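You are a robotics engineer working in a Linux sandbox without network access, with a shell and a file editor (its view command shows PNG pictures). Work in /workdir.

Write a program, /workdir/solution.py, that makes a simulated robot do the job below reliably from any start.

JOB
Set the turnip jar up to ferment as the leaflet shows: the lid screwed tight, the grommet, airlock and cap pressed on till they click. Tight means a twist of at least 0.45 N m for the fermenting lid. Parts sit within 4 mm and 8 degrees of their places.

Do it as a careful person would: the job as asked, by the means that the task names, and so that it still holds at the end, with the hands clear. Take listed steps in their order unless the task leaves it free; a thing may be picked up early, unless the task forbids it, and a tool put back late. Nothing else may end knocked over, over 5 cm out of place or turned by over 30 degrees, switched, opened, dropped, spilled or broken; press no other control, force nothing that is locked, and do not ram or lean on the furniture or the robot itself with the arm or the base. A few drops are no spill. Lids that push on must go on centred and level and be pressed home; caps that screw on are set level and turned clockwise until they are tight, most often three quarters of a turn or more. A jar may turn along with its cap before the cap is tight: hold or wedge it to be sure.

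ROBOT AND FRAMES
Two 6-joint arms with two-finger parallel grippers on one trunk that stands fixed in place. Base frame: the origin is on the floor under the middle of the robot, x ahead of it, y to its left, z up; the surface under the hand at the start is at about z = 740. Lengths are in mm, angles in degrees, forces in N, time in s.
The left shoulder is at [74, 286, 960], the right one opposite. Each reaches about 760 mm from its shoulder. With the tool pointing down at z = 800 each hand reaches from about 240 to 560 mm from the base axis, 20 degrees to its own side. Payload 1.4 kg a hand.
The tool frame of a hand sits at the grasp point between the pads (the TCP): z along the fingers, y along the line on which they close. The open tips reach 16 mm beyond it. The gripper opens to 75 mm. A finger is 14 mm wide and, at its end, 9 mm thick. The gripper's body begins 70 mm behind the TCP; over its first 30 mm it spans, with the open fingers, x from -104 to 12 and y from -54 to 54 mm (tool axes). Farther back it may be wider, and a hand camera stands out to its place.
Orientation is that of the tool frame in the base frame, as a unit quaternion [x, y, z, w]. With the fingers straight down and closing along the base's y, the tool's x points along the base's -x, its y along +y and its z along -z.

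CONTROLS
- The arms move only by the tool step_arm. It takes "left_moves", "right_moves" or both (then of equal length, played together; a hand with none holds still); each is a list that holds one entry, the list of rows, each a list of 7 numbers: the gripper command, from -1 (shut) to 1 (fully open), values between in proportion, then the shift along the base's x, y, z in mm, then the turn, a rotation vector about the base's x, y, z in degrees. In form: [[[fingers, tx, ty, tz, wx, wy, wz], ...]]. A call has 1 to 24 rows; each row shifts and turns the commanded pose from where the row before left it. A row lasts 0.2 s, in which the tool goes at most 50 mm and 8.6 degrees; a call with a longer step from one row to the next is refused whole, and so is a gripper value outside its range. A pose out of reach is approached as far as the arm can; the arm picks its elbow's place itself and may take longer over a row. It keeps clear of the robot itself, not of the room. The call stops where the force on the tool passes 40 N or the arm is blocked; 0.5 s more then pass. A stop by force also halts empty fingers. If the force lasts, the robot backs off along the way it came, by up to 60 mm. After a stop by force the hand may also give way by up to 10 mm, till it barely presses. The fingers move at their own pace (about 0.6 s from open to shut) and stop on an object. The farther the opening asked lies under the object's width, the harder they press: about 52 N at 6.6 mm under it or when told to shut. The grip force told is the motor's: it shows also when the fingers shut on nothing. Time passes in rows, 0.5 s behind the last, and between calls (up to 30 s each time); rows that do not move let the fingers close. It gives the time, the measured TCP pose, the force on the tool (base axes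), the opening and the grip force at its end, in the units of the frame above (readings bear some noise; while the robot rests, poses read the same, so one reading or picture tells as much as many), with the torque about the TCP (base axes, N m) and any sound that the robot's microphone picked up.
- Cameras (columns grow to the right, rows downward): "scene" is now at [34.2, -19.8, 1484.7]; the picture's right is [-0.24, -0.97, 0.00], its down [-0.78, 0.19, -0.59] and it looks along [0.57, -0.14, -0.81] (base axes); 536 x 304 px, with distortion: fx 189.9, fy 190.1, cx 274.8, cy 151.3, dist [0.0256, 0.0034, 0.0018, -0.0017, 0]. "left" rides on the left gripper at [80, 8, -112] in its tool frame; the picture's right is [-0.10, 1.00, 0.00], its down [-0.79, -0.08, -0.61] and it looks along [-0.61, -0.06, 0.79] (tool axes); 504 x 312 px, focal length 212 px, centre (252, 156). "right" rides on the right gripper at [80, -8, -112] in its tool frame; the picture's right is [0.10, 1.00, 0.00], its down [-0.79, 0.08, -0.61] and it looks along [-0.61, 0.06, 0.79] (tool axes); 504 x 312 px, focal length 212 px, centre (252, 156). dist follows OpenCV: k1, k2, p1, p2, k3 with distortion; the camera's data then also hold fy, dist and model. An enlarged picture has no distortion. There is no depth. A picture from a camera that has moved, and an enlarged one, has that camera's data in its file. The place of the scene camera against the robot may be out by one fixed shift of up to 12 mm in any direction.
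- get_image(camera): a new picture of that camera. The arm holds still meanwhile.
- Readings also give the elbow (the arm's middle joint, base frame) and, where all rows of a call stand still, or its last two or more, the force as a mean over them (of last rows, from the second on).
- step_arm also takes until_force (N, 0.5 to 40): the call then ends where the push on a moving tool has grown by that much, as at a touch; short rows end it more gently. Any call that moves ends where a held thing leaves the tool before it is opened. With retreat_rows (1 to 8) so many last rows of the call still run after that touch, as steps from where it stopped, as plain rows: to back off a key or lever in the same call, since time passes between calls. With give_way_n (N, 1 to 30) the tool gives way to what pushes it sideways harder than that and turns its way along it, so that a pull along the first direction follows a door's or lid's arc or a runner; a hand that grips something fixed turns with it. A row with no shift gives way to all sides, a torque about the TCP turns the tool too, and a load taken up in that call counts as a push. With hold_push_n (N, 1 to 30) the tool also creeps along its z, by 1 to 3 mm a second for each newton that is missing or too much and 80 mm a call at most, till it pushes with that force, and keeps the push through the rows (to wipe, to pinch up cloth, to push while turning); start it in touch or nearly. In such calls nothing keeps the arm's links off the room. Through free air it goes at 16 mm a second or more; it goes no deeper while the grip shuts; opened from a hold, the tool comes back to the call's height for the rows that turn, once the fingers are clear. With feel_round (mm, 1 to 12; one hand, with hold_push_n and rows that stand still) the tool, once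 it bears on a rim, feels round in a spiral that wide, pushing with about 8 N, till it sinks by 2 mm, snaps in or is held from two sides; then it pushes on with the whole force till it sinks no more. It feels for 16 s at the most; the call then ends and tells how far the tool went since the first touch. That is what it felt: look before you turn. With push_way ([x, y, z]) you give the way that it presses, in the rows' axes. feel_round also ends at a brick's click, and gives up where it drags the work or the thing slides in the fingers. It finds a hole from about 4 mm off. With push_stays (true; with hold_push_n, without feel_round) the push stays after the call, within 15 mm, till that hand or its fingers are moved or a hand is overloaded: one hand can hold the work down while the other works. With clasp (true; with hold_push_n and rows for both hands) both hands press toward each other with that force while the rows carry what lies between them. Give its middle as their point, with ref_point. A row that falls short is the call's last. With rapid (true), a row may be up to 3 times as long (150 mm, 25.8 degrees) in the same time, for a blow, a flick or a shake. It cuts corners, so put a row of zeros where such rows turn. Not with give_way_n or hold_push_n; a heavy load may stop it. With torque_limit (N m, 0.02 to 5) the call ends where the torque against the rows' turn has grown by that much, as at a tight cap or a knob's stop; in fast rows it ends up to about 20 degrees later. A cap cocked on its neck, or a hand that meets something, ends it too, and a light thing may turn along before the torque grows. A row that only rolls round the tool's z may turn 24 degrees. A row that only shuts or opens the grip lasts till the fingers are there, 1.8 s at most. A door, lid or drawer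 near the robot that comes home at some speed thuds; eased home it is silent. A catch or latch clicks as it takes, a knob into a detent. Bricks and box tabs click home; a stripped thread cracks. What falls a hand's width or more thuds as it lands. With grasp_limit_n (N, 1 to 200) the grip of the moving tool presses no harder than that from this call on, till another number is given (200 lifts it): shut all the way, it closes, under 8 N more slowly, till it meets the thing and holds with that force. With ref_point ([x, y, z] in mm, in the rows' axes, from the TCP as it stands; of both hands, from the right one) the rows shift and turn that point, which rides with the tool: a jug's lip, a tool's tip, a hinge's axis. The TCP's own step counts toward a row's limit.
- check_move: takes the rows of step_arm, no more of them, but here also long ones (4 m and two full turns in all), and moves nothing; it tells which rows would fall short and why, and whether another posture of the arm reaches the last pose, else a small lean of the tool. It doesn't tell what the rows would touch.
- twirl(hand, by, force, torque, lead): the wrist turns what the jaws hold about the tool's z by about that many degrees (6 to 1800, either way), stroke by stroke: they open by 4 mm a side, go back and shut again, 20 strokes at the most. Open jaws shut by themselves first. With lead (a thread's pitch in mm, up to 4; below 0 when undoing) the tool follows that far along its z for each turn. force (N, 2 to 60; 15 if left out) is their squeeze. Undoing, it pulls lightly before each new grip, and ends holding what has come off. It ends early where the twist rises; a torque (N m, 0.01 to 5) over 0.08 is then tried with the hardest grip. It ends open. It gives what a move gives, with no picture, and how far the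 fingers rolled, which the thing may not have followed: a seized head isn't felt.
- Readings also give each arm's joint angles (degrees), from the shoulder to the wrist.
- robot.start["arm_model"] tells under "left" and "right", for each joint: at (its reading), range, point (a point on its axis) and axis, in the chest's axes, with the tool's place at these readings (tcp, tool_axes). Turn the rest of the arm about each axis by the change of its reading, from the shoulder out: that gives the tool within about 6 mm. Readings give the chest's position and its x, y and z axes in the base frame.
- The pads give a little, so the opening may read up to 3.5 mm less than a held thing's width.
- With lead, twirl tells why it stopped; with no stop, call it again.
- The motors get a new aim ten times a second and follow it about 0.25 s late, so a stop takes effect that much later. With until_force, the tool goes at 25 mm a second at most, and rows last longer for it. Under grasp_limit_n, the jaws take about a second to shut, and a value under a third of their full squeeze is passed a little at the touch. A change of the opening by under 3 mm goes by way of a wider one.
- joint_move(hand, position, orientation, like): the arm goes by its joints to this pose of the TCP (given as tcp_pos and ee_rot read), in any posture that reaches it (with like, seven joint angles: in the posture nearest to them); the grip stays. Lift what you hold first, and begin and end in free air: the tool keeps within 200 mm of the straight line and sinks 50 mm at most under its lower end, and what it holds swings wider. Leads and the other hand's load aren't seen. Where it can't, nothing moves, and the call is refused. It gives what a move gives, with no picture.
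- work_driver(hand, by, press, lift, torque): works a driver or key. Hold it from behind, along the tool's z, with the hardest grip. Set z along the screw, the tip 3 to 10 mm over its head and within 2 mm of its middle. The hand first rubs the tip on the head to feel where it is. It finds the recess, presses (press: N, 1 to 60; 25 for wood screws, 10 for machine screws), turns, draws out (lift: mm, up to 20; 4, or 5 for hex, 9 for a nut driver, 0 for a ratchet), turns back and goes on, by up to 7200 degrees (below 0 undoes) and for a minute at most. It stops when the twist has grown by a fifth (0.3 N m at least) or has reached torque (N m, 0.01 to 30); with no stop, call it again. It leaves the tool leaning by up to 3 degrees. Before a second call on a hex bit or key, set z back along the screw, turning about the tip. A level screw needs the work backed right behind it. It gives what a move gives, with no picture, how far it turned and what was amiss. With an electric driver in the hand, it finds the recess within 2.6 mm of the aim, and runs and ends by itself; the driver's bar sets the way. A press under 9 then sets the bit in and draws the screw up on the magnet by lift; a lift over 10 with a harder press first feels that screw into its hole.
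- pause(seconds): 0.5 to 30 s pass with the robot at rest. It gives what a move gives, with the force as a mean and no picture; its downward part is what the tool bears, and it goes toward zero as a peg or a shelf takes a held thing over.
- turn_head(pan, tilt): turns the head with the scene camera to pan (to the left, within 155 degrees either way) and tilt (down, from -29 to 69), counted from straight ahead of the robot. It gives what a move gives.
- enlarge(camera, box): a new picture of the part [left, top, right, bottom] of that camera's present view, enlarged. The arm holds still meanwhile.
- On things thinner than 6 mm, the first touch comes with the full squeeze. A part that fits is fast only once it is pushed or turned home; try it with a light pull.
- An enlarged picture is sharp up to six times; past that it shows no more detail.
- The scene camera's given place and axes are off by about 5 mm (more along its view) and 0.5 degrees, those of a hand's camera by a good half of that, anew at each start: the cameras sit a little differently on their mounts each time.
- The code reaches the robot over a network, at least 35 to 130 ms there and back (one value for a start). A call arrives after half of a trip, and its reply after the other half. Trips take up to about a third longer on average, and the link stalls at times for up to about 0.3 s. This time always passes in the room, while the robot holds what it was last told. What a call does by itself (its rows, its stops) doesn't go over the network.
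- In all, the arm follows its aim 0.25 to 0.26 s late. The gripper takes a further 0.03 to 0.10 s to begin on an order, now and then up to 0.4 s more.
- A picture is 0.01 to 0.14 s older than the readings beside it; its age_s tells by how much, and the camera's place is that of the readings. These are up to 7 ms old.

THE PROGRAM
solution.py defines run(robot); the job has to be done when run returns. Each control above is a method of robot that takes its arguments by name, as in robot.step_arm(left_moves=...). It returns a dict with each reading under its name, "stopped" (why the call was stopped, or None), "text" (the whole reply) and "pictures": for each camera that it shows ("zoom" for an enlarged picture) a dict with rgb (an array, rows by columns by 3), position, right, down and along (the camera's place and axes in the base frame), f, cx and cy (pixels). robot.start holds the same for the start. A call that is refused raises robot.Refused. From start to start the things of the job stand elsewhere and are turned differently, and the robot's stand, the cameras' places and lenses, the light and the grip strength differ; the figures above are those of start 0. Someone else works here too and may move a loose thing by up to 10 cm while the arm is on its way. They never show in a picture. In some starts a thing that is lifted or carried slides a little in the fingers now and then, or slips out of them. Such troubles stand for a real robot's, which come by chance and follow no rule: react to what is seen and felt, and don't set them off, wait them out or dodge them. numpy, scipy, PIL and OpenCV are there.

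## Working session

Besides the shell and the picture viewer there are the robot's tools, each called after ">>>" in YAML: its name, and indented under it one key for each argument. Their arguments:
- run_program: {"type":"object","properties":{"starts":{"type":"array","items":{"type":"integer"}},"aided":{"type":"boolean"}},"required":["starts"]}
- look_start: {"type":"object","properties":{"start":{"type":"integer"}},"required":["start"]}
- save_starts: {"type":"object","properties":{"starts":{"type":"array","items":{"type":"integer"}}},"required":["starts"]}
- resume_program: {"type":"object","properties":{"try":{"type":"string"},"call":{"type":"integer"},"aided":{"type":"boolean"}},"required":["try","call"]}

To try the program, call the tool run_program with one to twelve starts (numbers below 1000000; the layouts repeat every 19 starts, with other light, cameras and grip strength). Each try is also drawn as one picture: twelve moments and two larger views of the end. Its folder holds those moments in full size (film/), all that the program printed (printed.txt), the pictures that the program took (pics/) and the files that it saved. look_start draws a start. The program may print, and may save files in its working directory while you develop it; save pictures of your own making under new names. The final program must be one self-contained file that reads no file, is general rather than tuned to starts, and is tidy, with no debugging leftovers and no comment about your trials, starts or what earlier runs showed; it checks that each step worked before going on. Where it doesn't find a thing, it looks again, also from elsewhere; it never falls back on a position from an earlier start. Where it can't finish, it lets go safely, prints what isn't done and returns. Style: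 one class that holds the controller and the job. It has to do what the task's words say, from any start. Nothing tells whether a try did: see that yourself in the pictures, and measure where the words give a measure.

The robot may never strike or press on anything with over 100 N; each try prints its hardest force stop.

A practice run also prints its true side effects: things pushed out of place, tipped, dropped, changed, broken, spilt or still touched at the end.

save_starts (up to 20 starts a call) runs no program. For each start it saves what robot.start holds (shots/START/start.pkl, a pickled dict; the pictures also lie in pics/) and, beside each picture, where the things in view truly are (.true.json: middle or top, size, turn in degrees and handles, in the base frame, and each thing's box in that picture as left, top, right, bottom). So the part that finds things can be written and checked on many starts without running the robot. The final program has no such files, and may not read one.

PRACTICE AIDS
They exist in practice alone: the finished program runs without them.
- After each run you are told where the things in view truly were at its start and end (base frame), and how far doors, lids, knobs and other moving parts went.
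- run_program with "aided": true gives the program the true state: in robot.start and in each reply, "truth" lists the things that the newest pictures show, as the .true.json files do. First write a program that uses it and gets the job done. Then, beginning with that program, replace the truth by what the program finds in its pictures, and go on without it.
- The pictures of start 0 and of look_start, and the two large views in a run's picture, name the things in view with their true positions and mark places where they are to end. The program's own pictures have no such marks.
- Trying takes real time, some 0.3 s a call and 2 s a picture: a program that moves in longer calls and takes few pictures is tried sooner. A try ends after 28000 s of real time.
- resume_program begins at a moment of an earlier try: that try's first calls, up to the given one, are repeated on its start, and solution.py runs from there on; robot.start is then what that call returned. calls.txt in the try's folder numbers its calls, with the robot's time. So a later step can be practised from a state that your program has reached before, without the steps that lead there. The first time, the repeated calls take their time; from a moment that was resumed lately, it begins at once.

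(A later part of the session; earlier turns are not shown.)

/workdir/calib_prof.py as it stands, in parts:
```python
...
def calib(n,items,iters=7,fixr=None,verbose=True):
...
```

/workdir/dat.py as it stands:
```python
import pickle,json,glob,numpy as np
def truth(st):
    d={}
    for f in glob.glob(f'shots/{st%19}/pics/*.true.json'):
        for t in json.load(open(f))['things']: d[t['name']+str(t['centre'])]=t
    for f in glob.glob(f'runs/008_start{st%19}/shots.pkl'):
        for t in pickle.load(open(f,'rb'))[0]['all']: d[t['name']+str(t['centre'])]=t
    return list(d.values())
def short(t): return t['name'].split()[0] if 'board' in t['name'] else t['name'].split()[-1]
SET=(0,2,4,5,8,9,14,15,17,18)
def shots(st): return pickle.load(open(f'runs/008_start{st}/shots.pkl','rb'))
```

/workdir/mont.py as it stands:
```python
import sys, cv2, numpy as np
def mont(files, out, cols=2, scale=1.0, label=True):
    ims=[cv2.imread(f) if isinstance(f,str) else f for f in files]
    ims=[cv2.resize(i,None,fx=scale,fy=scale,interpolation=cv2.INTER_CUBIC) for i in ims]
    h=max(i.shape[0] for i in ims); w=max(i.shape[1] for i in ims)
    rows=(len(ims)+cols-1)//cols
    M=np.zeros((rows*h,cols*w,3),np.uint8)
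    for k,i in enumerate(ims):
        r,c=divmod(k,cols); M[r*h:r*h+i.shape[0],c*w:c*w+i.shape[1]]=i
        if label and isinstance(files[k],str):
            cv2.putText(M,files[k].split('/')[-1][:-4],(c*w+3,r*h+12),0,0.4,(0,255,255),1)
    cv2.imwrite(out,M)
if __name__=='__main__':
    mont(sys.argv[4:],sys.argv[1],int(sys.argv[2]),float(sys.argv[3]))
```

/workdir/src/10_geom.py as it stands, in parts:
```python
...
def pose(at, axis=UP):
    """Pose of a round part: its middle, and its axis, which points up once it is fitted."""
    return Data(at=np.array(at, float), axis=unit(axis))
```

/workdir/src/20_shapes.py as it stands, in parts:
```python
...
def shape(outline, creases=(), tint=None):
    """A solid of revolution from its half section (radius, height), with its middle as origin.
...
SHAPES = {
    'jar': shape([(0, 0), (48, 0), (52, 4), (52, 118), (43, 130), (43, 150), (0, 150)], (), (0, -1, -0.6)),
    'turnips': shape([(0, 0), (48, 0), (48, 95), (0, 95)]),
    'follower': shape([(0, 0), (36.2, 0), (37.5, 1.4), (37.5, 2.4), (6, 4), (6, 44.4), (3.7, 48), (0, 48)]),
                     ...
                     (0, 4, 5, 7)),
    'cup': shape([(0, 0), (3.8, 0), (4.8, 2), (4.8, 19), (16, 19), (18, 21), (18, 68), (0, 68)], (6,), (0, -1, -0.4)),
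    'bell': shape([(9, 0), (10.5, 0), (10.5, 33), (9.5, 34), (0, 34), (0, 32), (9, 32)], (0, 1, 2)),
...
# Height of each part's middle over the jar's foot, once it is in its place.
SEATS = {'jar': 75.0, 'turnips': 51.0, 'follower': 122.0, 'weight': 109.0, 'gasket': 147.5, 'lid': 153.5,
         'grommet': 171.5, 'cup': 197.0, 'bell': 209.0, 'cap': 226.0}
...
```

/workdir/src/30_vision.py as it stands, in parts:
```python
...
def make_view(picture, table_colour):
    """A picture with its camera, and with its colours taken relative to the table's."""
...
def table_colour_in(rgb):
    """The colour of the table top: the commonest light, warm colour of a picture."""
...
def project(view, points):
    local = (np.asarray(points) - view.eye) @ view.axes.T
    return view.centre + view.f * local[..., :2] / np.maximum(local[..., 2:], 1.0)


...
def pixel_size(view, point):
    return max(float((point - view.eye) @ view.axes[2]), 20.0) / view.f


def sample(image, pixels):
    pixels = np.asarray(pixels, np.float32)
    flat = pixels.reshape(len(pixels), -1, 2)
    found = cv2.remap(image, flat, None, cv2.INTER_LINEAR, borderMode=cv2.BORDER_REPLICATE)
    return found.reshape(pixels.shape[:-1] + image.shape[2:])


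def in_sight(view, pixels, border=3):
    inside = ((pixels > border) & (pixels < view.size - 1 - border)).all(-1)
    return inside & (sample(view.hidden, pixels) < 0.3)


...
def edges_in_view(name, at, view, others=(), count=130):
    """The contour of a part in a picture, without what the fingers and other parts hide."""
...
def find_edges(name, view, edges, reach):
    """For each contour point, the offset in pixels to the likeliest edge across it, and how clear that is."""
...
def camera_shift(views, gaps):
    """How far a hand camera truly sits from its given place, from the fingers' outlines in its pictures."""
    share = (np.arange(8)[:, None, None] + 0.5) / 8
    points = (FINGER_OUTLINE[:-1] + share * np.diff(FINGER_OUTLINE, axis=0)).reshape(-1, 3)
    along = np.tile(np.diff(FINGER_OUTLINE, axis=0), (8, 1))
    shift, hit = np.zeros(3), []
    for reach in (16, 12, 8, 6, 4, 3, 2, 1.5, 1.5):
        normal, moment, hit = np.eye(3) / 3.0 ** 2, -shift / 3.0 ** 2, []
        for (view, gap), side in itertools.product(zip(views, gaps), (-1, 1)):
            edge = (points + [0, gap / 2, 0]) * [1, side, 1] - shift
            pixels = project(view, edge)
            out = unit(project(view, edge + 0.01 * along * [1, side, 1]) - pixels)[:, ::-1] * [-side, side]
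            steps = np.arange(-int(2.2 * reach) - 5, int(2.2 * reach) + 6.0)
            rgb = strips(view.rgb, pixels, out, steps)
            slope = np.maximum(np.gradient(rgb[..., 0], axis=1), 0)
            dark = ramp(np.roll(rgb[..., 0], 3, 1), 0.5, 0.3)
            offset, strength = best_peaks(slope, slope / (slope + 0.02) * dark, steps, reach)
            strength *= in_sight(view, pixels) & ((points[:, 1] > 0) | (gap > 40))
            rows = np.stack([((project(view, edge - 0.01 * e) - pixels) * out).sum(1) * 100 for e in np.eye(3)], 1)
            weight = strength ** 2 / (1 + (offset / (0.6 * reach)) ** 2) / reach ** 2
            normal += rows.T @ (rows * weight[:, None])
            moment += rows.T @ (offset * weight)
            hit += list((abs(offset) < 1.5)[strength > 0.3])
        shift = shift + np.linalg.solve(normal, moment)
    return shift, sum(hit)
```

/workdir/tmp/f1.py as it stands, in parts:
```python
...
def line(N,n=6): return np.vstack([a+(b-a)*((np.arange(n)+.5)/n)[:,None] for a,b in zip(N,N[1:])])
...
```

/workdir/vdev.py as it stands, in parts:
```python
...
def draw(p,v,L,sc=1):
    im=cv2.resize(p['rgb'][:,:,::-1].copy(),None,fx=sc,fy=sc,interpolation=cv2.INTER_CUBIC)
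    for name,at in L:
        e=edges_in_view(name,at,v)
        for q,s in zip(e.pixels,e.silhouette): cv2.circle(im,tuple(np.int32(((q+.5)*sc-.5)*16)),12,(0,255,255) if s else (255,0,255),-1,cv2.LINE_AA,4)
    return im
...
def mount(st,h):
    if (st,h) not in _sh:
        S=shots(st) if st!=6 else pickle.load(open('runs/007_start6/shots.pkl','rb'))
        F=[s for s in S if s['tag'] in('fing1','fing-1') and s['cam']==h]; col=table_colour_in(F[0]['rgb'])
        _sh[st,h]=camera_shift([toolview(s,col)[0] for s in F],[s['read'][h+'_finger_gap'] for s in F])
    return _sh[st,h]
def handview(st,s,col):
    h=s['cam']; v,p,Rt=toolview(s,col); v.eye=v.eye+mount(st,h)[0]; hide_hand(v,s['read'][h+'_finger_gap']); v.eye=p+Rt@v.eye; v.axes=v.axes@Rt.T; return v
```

View /workdir/tmp/a.png

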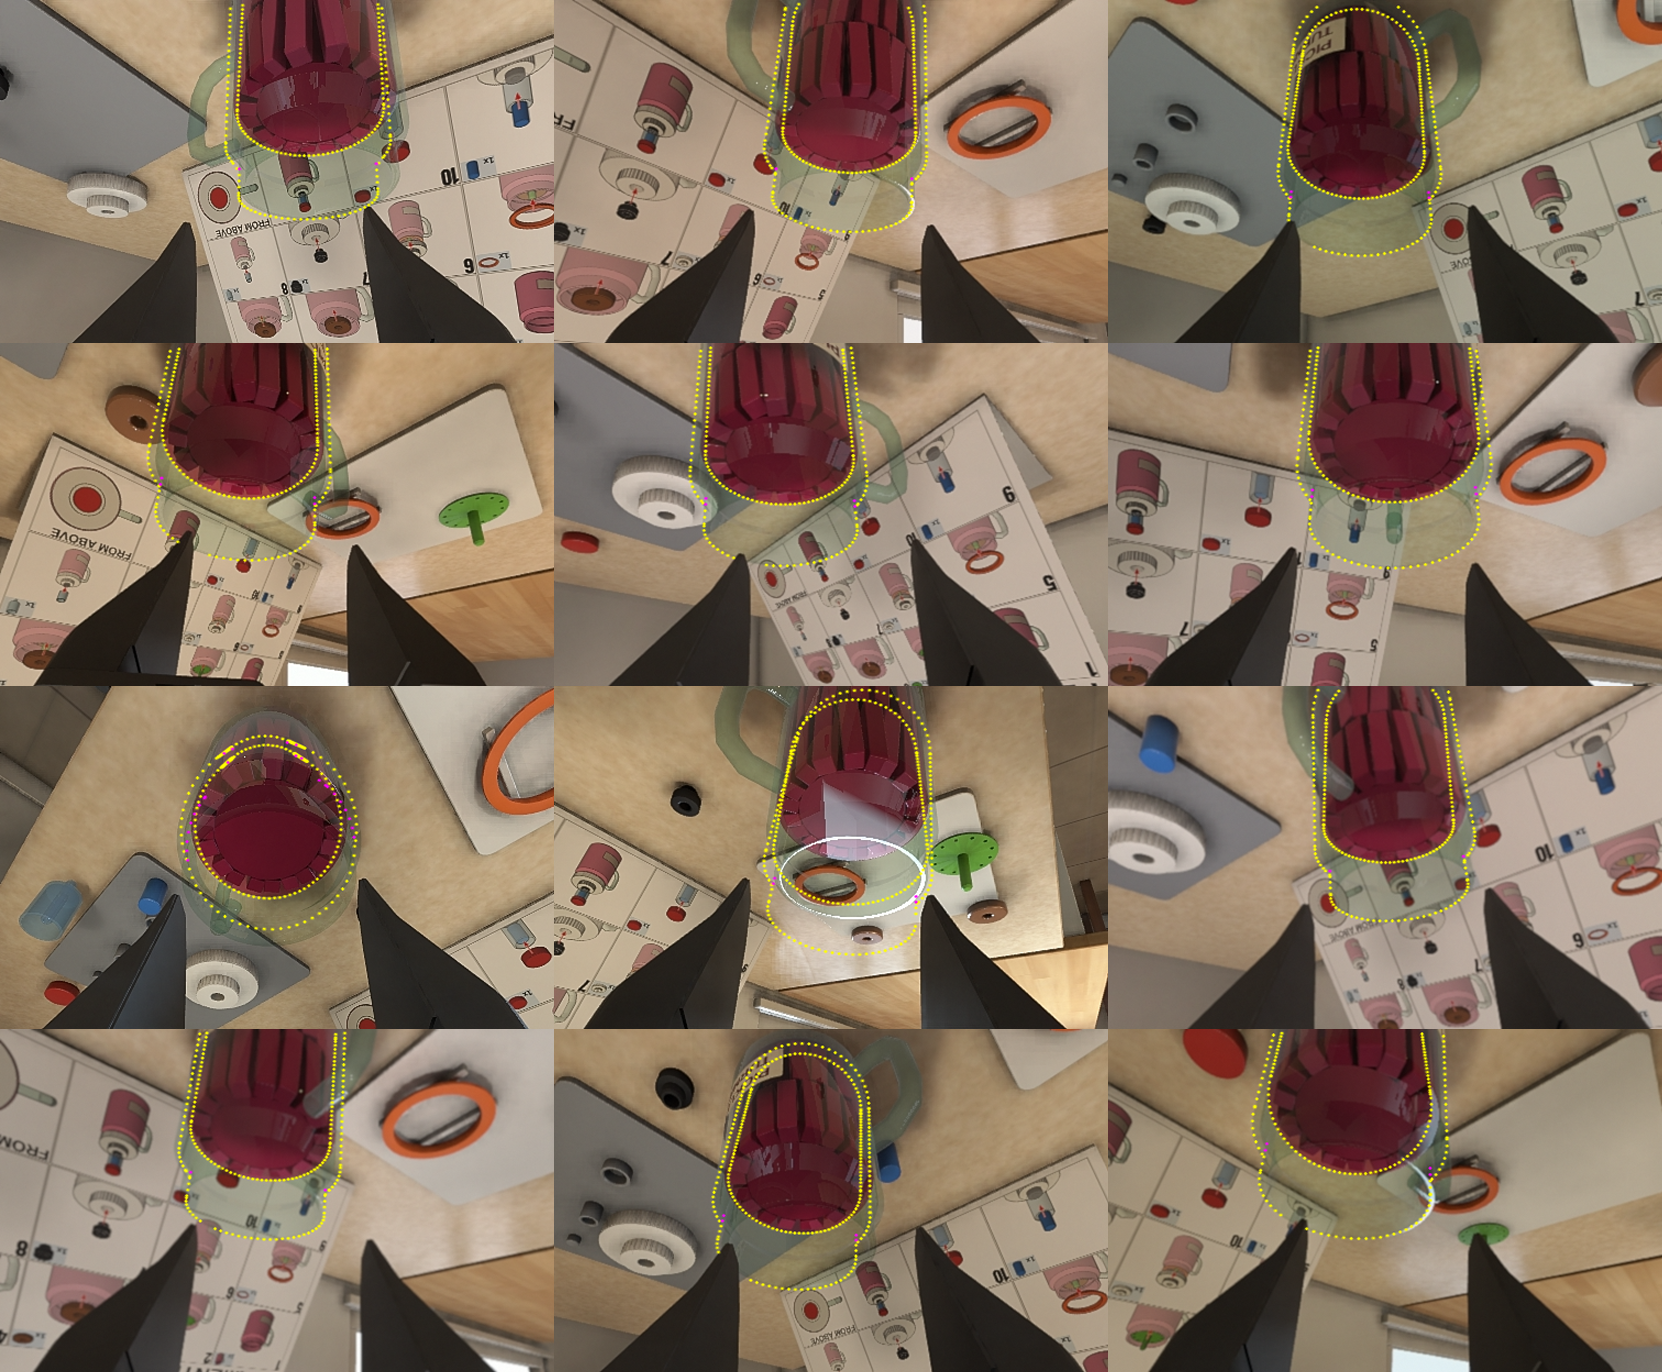

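```bash
cd /workdir && sed -i 's/\[:, ::-1\] \* \[-side, side\]/[:, ::-1] * [side, -side]/' src/30_vision.py && cat > tmp/v1.py <<'E'
import sys; sys.path.insert(0,'/workdir')
from calib_prof import *
for st in sorted(SET+(6,)):
    print(st,mount(st,'left'),mount(st,'right'))
J=pickle.load(open('tmp/J.pkl','rb'))
items=[[v,j] for v,f,j in J if j.score>0.66]
calib('jar',items,verbose=2)
print([round(m[1].score,2) for m in items])
from scipy.optimize import minimize
def ev(x,show=False):
    SHAPES['turnips']=shape([(0,0),(x[0],0),(x[0],x[2]-x[1]),(0,x[2]-x[1])]); r=[]
    for v,j in items:
        at=pose(j.at+((x[1]+x[2])/2-75)*j.axis,j.axis); e=edges_in_view('turnips',at,v); o,s=find_edges('turnips',v,e,4); o=o*pixel_size(v,at.at)
        r.append([np.median(o[(m)&(s>.3)]) if ((m)&(s>.3)).sum()>4 else np.nan for m in (e.corner<0,e.corner==1,e.corner==2)])
    return np.array(r)
x=np.array([46.5,4,97.])
for k in range(3):
    r=ev(x); m=np.nanmedian(r,0); print(x,m); x+=[m[0],-(m[1]-m[0]),(m[2]-m[0])]
print(r.T)
E
python tmp/v1.py
```

```text
0 (array([ 2.16, -0.4 , -1.22]), np.int64(132)) (array([ 4.49,  0.81, -0.64]), np.int64(151))
2 (array([ 2.43,  0.04, -1.38]), np.int64(159)) (array([ 2.44,  0.48, -7.54]), np.int64(165))
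4 (array([ 1.02,  1.84, -1.64]), np.int64(159)) (array([ 0.94, -0.96, -0.91]), np.int64(151))
5 (array([-3.01,  0.65,  4.77]), np.int64(124)) (array([-1.33, -1.28, -1.4 ]), np.int64(152))
6 (array([-3.25, -0.25,  1.35]), np.int64(158)) (array([ 0.3 , -0.27,  0.53]), np.int64(142))
8 (array([-0.22, -4.12,  0.12]), np.int64(138)) (array([ 0.43,  1.92, -0.62]), np.int64(152))
9 (array([-3.98,  0.77,  4.45]), np.int64(145)) (array([-0.58, -2.34,  0.13]), np.int64(151))
14 (array([-3.05, -0.06,  1.29]), np.int64(129)) (array([ 0.5 , -3.41,  0.2 ]), np.int64(144))
15 (array([-1.01,  1.56, -1.07]), np.int64(132)) (array([ 0.66, -1.3 ,  2.32]), np.int64(147))
17 (array([ 0.89, -0.31,  2.11]), np.int64(145)) (array([-0.25, -0.79,  0.03]), np.int64(157))
18 (array([ 1.41,  0.8 , -4.25]), np.int64(162)) (array([-0.63, -1.18, -0.05]), np.int64(152))
jar 0.76 0.82 [(0.0, 0.0), (48.0, 0.0), (52.0, 3.7), (52.0, 118.5), (43.9, 130.0), (43.9, 148.9), (0.0, 148.9)]
    sd [0.07 0.58 0.42 0.2  0.58 0.17] [np.float64(43.0), np.float64(48.0)] [4.0, 118.0, 130.0, 150.0]
[0.82, 0.87, 0.84, 0.88, 0.75, 0.86, 0.81, 0.87, 0.81, 0.76, 0.82, 0.76, 0.85, 0.84]
[46.5  4.  97. ] [-1.81 -2.82  0.49]
[44.69  5.02 99.29] [-0.31 -2.5  -0.15]
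[44.38  7.2  99.45] [-0.06  0.79 -0.09]
[[-0.37 -0.8   0.61  0.6  -1.31 -1.76 -0.79 -0.77  0.57  1.32 -1.41  0.66  1.12  0.25]
 [-2.17  0.79   nan   nan   nan   nan   nan  0.81   nan   nan   nan -5.14  2.85   nan]
 [-0.21 -0.09 -0.19  0.11 -0.1   0.29 -0.21 -0.21  0.89  0.37 -0.05  1.16 -0.18 -0.87]]
```

```bash
cd /workdir && sed -i "s/(52, 4), (52, 118), (43, 130), (43, 150)/(52, 4), (52, 118.5), (44, 130), (44, 150)/; s/\[(0, 0), (48, 0), (48, 95), (0, 95)\]/[(0, 0), (44.5, 0), (44.5, 94), (0, 94)]/; s/'turnips': 51.0/'turnips': 53.0/" src/20_shapes.py && cat > tmp/v1.py <<'E'
import sys; sys.path.insert(0,'/workdir')
from calib_prof import *
R=pickle.load(open('tmp/R.pkl','rb'))
items=[];P=[]
for st,m,s,col,t,f in R:
    if m=='cup' and f.score>0.4:
        v=handview(st,s,col); f=fit('cup',f,[v],slack=4,lean=4); items.append([v,f]); P.append(s); print(st,round(f.score,2),f.at-t['centre'])
calib('cup',[m for m in items if m[1].score>0.55],verbose=2)
ims=[]
for s,(v,f) in list(zip(P,items))[-6:]+list(zip(P,items))[:3]:
    im=draw(s,v,[('cup',fit('cup',f,[v],slack=1))],2); u=np.int32(project(v,f.at)*2); im=np.pad(im,((250,250),(250,250),(0,0)))[u[1]:u[1]+500,u[0]:u[0]+500]; ims.append(im)
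mont(ims,'tmp/a.png',3,1)
E
python tmp/v1.py
```

```text
0 0.76 [ 0.87  0.49 -3.72]
2 0.73 [ 4.09 -2.55 -5.3 ]
4 0.72 [5.79 4.06 1.04]
5 0.81 [-0.5  -8.94 -0.75]
9 0.79 [-2.67 -1.74 -0.7 ]
14 0.88 [ 2.99  3.95 -4.33]
15 0.88 [ 0.19 -5.39 -0.38]
17 0.81 [ 2.9  -5.8   0.66]
18 0.87 [  4.76 -10.58   1.49]
6 0.83 [-0.69  2.93 -8.1 ]
6 0.78 [ 4.16 -0.5  -7.52]
6 0.76 [ 4.51 -2.8  -8.98]
6 0.83 [ 1.98 -2.91 -5.85]
cup 0.81 0.82 [(0.0, 0.0), (4.3, 0.0), (4.7, 1.9), (4.7, 19.0), (16.7, 19.0), (18.0, 21.1), (18.0, 68.6), (0.0, 68.6)]
    sd [0.17 0.1  0.07 0.42 0.09 0.11 0.13] [np.float64(3.8), np.float64(4.8), np.float64(16.0)] [2.0, 19.0, 21.0, 68.0]
```

View /workdir/tmp/a.png

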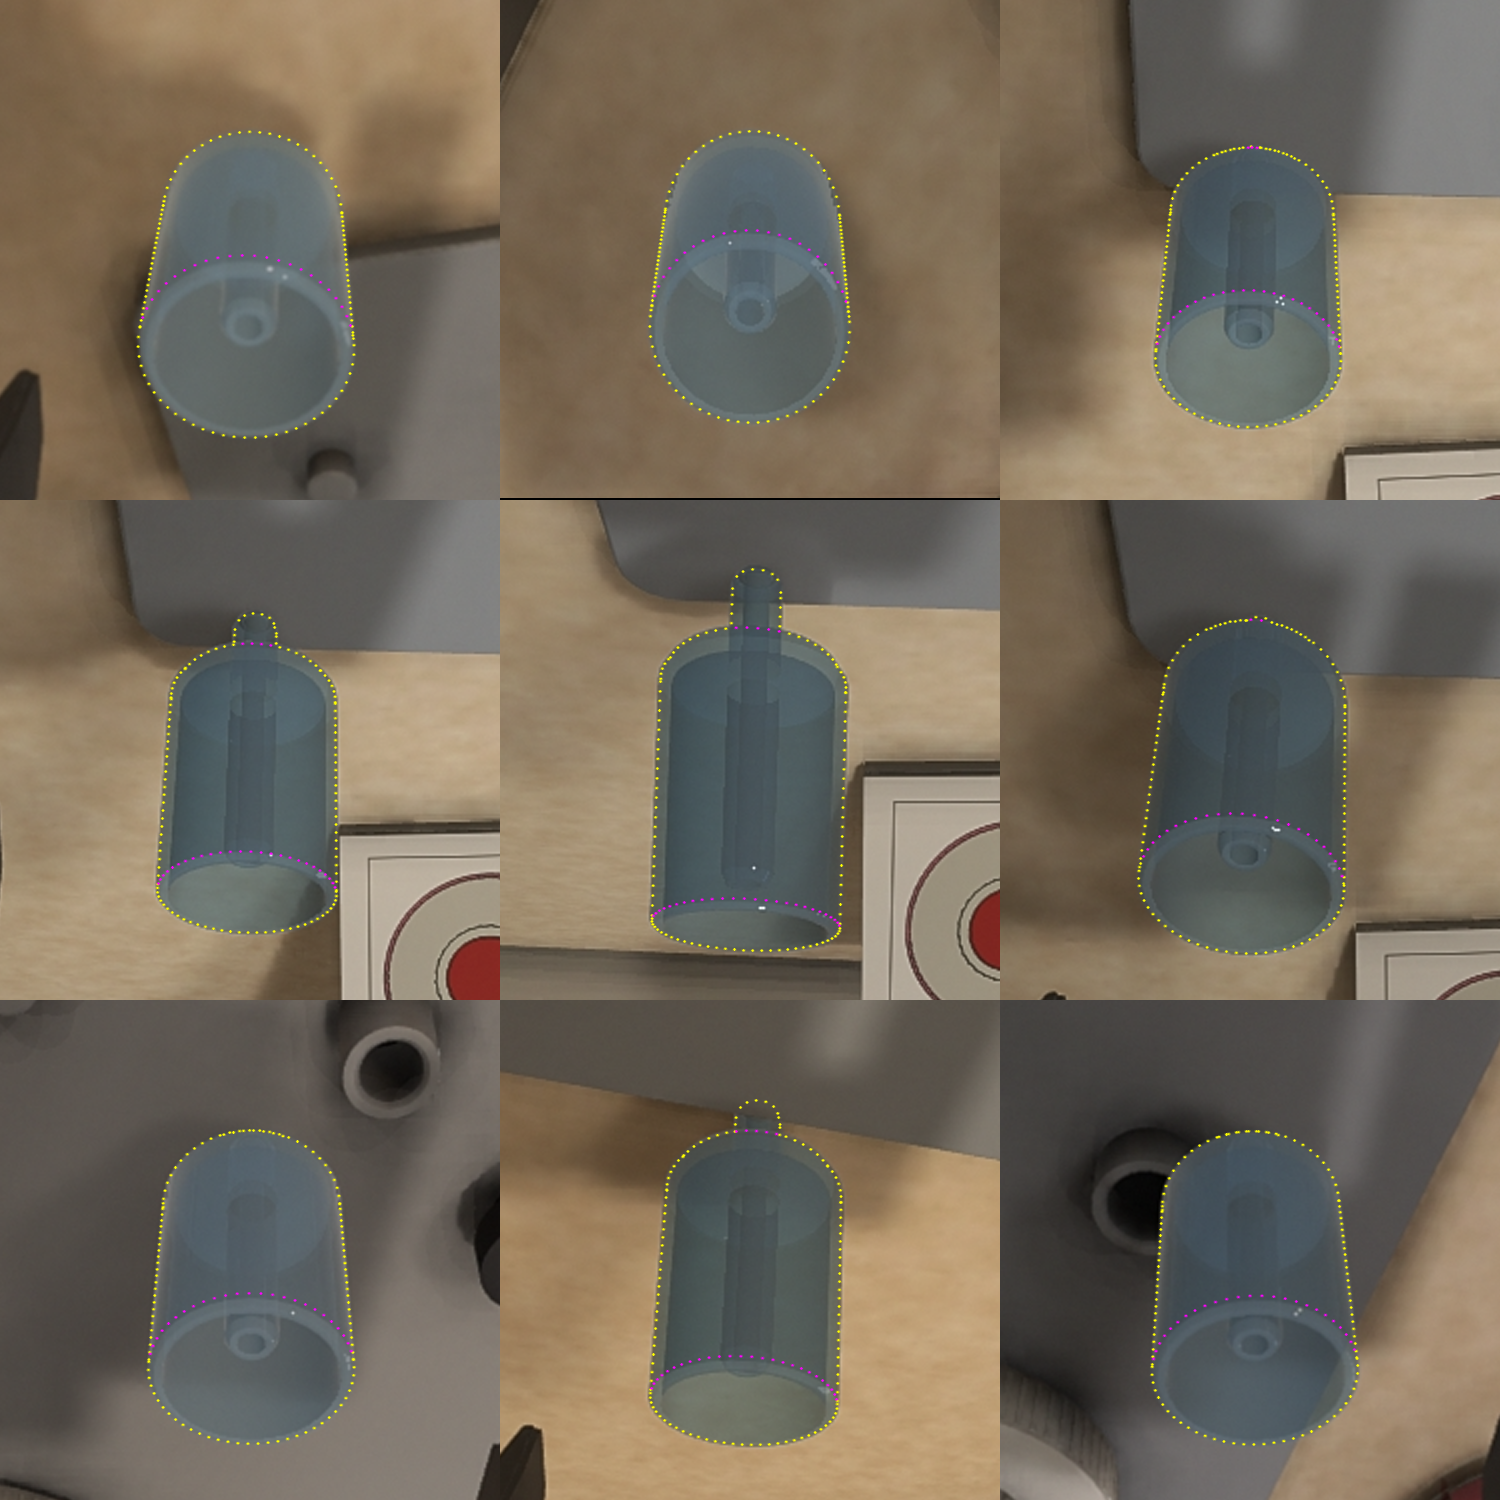

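```bash
cd /workdir && sed -i "s/(0, 0), (3.8, 0), (4.8, 2), (4.8, 19), (16, 19), (18, 21), (18, 68), (0, 68)/(0, 0), (4.3, 0), (4.7, 2), (4.7, 18.8), (16.7, 18.8), (18, 20.9), (18, 68.3), (0, 68.3)/" src/20_shapes.py && cat > tmp/v1.py <<'E'
import sys; sys.path.insert(0,'/workdir')
from vdev import *
ims=[]
for st in SET[:9]:
    S=shots(st); col=table_colour_in(S[2]['rgb']); V=[make_view(s,col) for s in S[1:8]]
    X,Y=np.meshgrid(np.arange(1000,150,-2.5),np.arange(650,-650,-2.5),indexing='ij'); P=np.dstack([X,Y,0*X+748])
    im=np.zeros(X.shape+(3,),np.float32)
    for v in V[::-1]:
        u=project(v,P); ok=in_sight(v,u,1); im[ok]=sample(v.rgb,u)[ok]
    ims.append(np.uint8(np.clip(im[...,::-1]*[130,160,190],0,255)))
    print(st,col,[ (short(t),t['centre'],t['yaw'],t['size']) for t in truth(st) if 'leaf' in t['name'] or 'grey' in t['name'] or 'table' in t['name']])
mont(ims,'tmp/a.png',3,1)
E
python tmp/v1.py; cat runs/008_start8/printed.txt | tail -3; ls runs/008_start8
```

```text
0 [209.51 178.8  139.36] [('grey', [476.0, -255.0, 754.0], -90.0, [240.0, 260.0, 28.0])]
2 [181.03 159.76 121.96] [('grey', [476.0, -205.0, 754.0], -90.0, [240.0, 260.0, 28.0])]
4 [178.95 158.12 130.34] [('grey', [525.0, -288.0, 754.0], -90.0, [240.0, 260.0, 28.0])]
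5 [163.75 131.2   96.98] [('grey', [426.0, -155.0, 754.0], -90.0, [240.0, 260.0, 28.0])]
8 [173.77 157.12 133.19] [('grey', [526.0, -255.0, 754.0], -90.0, [240.0, 260.0, 28.0])]
9 [154.78 128.52  94.12] [('grey', [426.0, -205.0, 754.0], -90.0, [240.0, 260.0, 28.0])]
14 [184.2  154.48 120.78] [('grey', [476.0, -155.0, 754.0], -90.0, [240.0, 260.0, 28.0])]
15 [148.46 125.84  96.57] [('grey', [426.0, -355.0, 754.0], -90.0, [240.0, 260.0, 28.0])]
17 [195.29 164.08 126.06] [('grey', [526.0, -305.0, 754.0], -90.0, [240.0, 260.0, 28.0])]
calls.txt
film
film.png
pics
printed.txt
shots.pkl
solution.py
```

View /workdir/tmp/a.png

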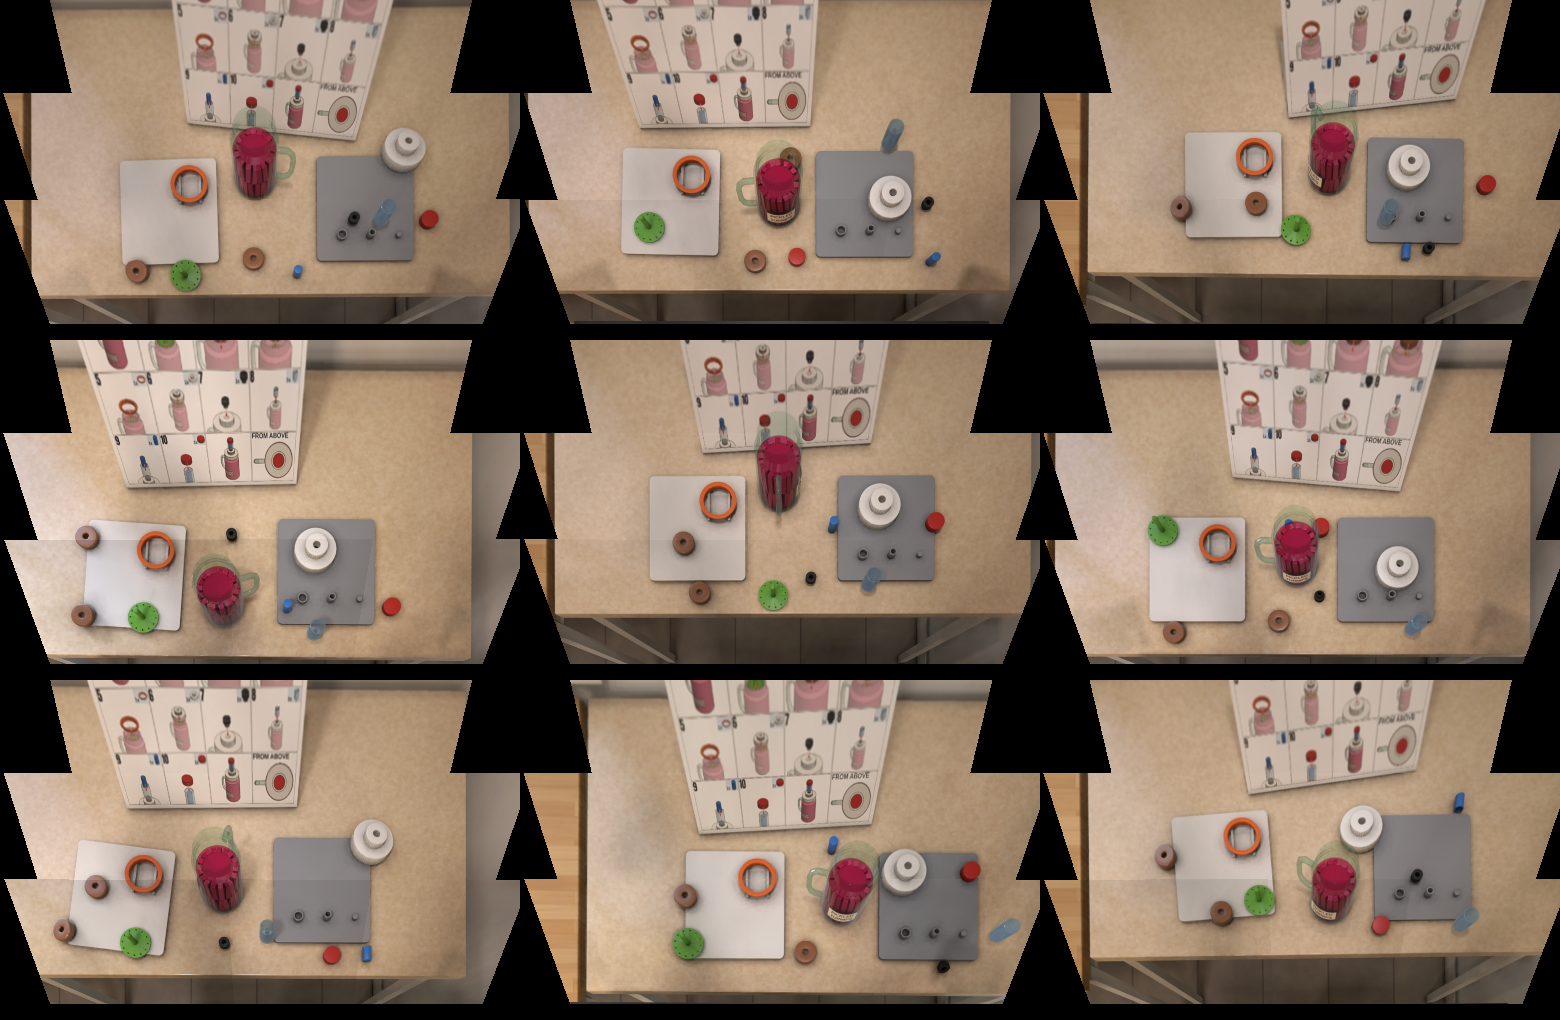

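```bash
cd /workdir && cat > tmp/v1.py <<'E'
import sys; sys.path.insert(0,'/workdir')
from vdev import *
ims=[]
for st,(x0,y0) in ((14,(680,217)),(2,(680,140))):
    S=shots(st); col=table_colour_in(S[2]['rgb']); V=[make_view(s,col) for s in S[1:8]]
    print([t for t in truth(st) if short(t) not in SHAPES and 'board' not in t['name']])
    for lean in (20,28):
        A,B=np.meshgrid(np.arange(330,-30,-1.),np.arange(250,-250,-1.),indexing='ij'); P=np.dstack([x0+A*np.sin(np.radians(lean)),y0+B,740+A*np.cos(np.radians(lean))])
        v=V[-1]; im=sample(v.rgb,project(v,P)); im=np.uint8(np.clip(im[...,::-1]*[130,160,190],0,255)).copy()
        for k in range(0,500,50): cv2.line(im,(k,0),(k,8),(255,0,0)); cv2.line(im,(0,330-k),(8,330-k),(255,0,0))
        ims.append(im)
for st in (14,15):
    S=shots(st); col=table_colour_in(S[2]['rgb']); V=[make_view(s,col) for s in S[1:8]]; c=[t for t in truth(st) if 'grey' in t['name']][0]['centre']
    X,Y=np.meshgrid(c[0]+np.arange(180,-180,-1.),c[1]+np.arange(250,-250,-1.),indexing='ij'); P=np.dstack([X,Y,0*X+748]); im=np.zeros(X.shape+(3,),np.float32)
    for v in V[::-1]:
        u=project(v,P); ok=in_sight(v,u,1); im[ok]=sample(v.rgb,u)[ok]
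    im=np.uint8(np.clip(im[...,::-1]*[130,160,190]*1.5,0,255)).copy(); ims.append(im)
mont(ims,'tmp/a.png',2,1.4)
E
python tmp/v1.py; grep -h -A12 -i leaflet shots/14/pics/*scene.true.json | tr -d ' \n' | head -c 400
```

```text
[]
[]
```

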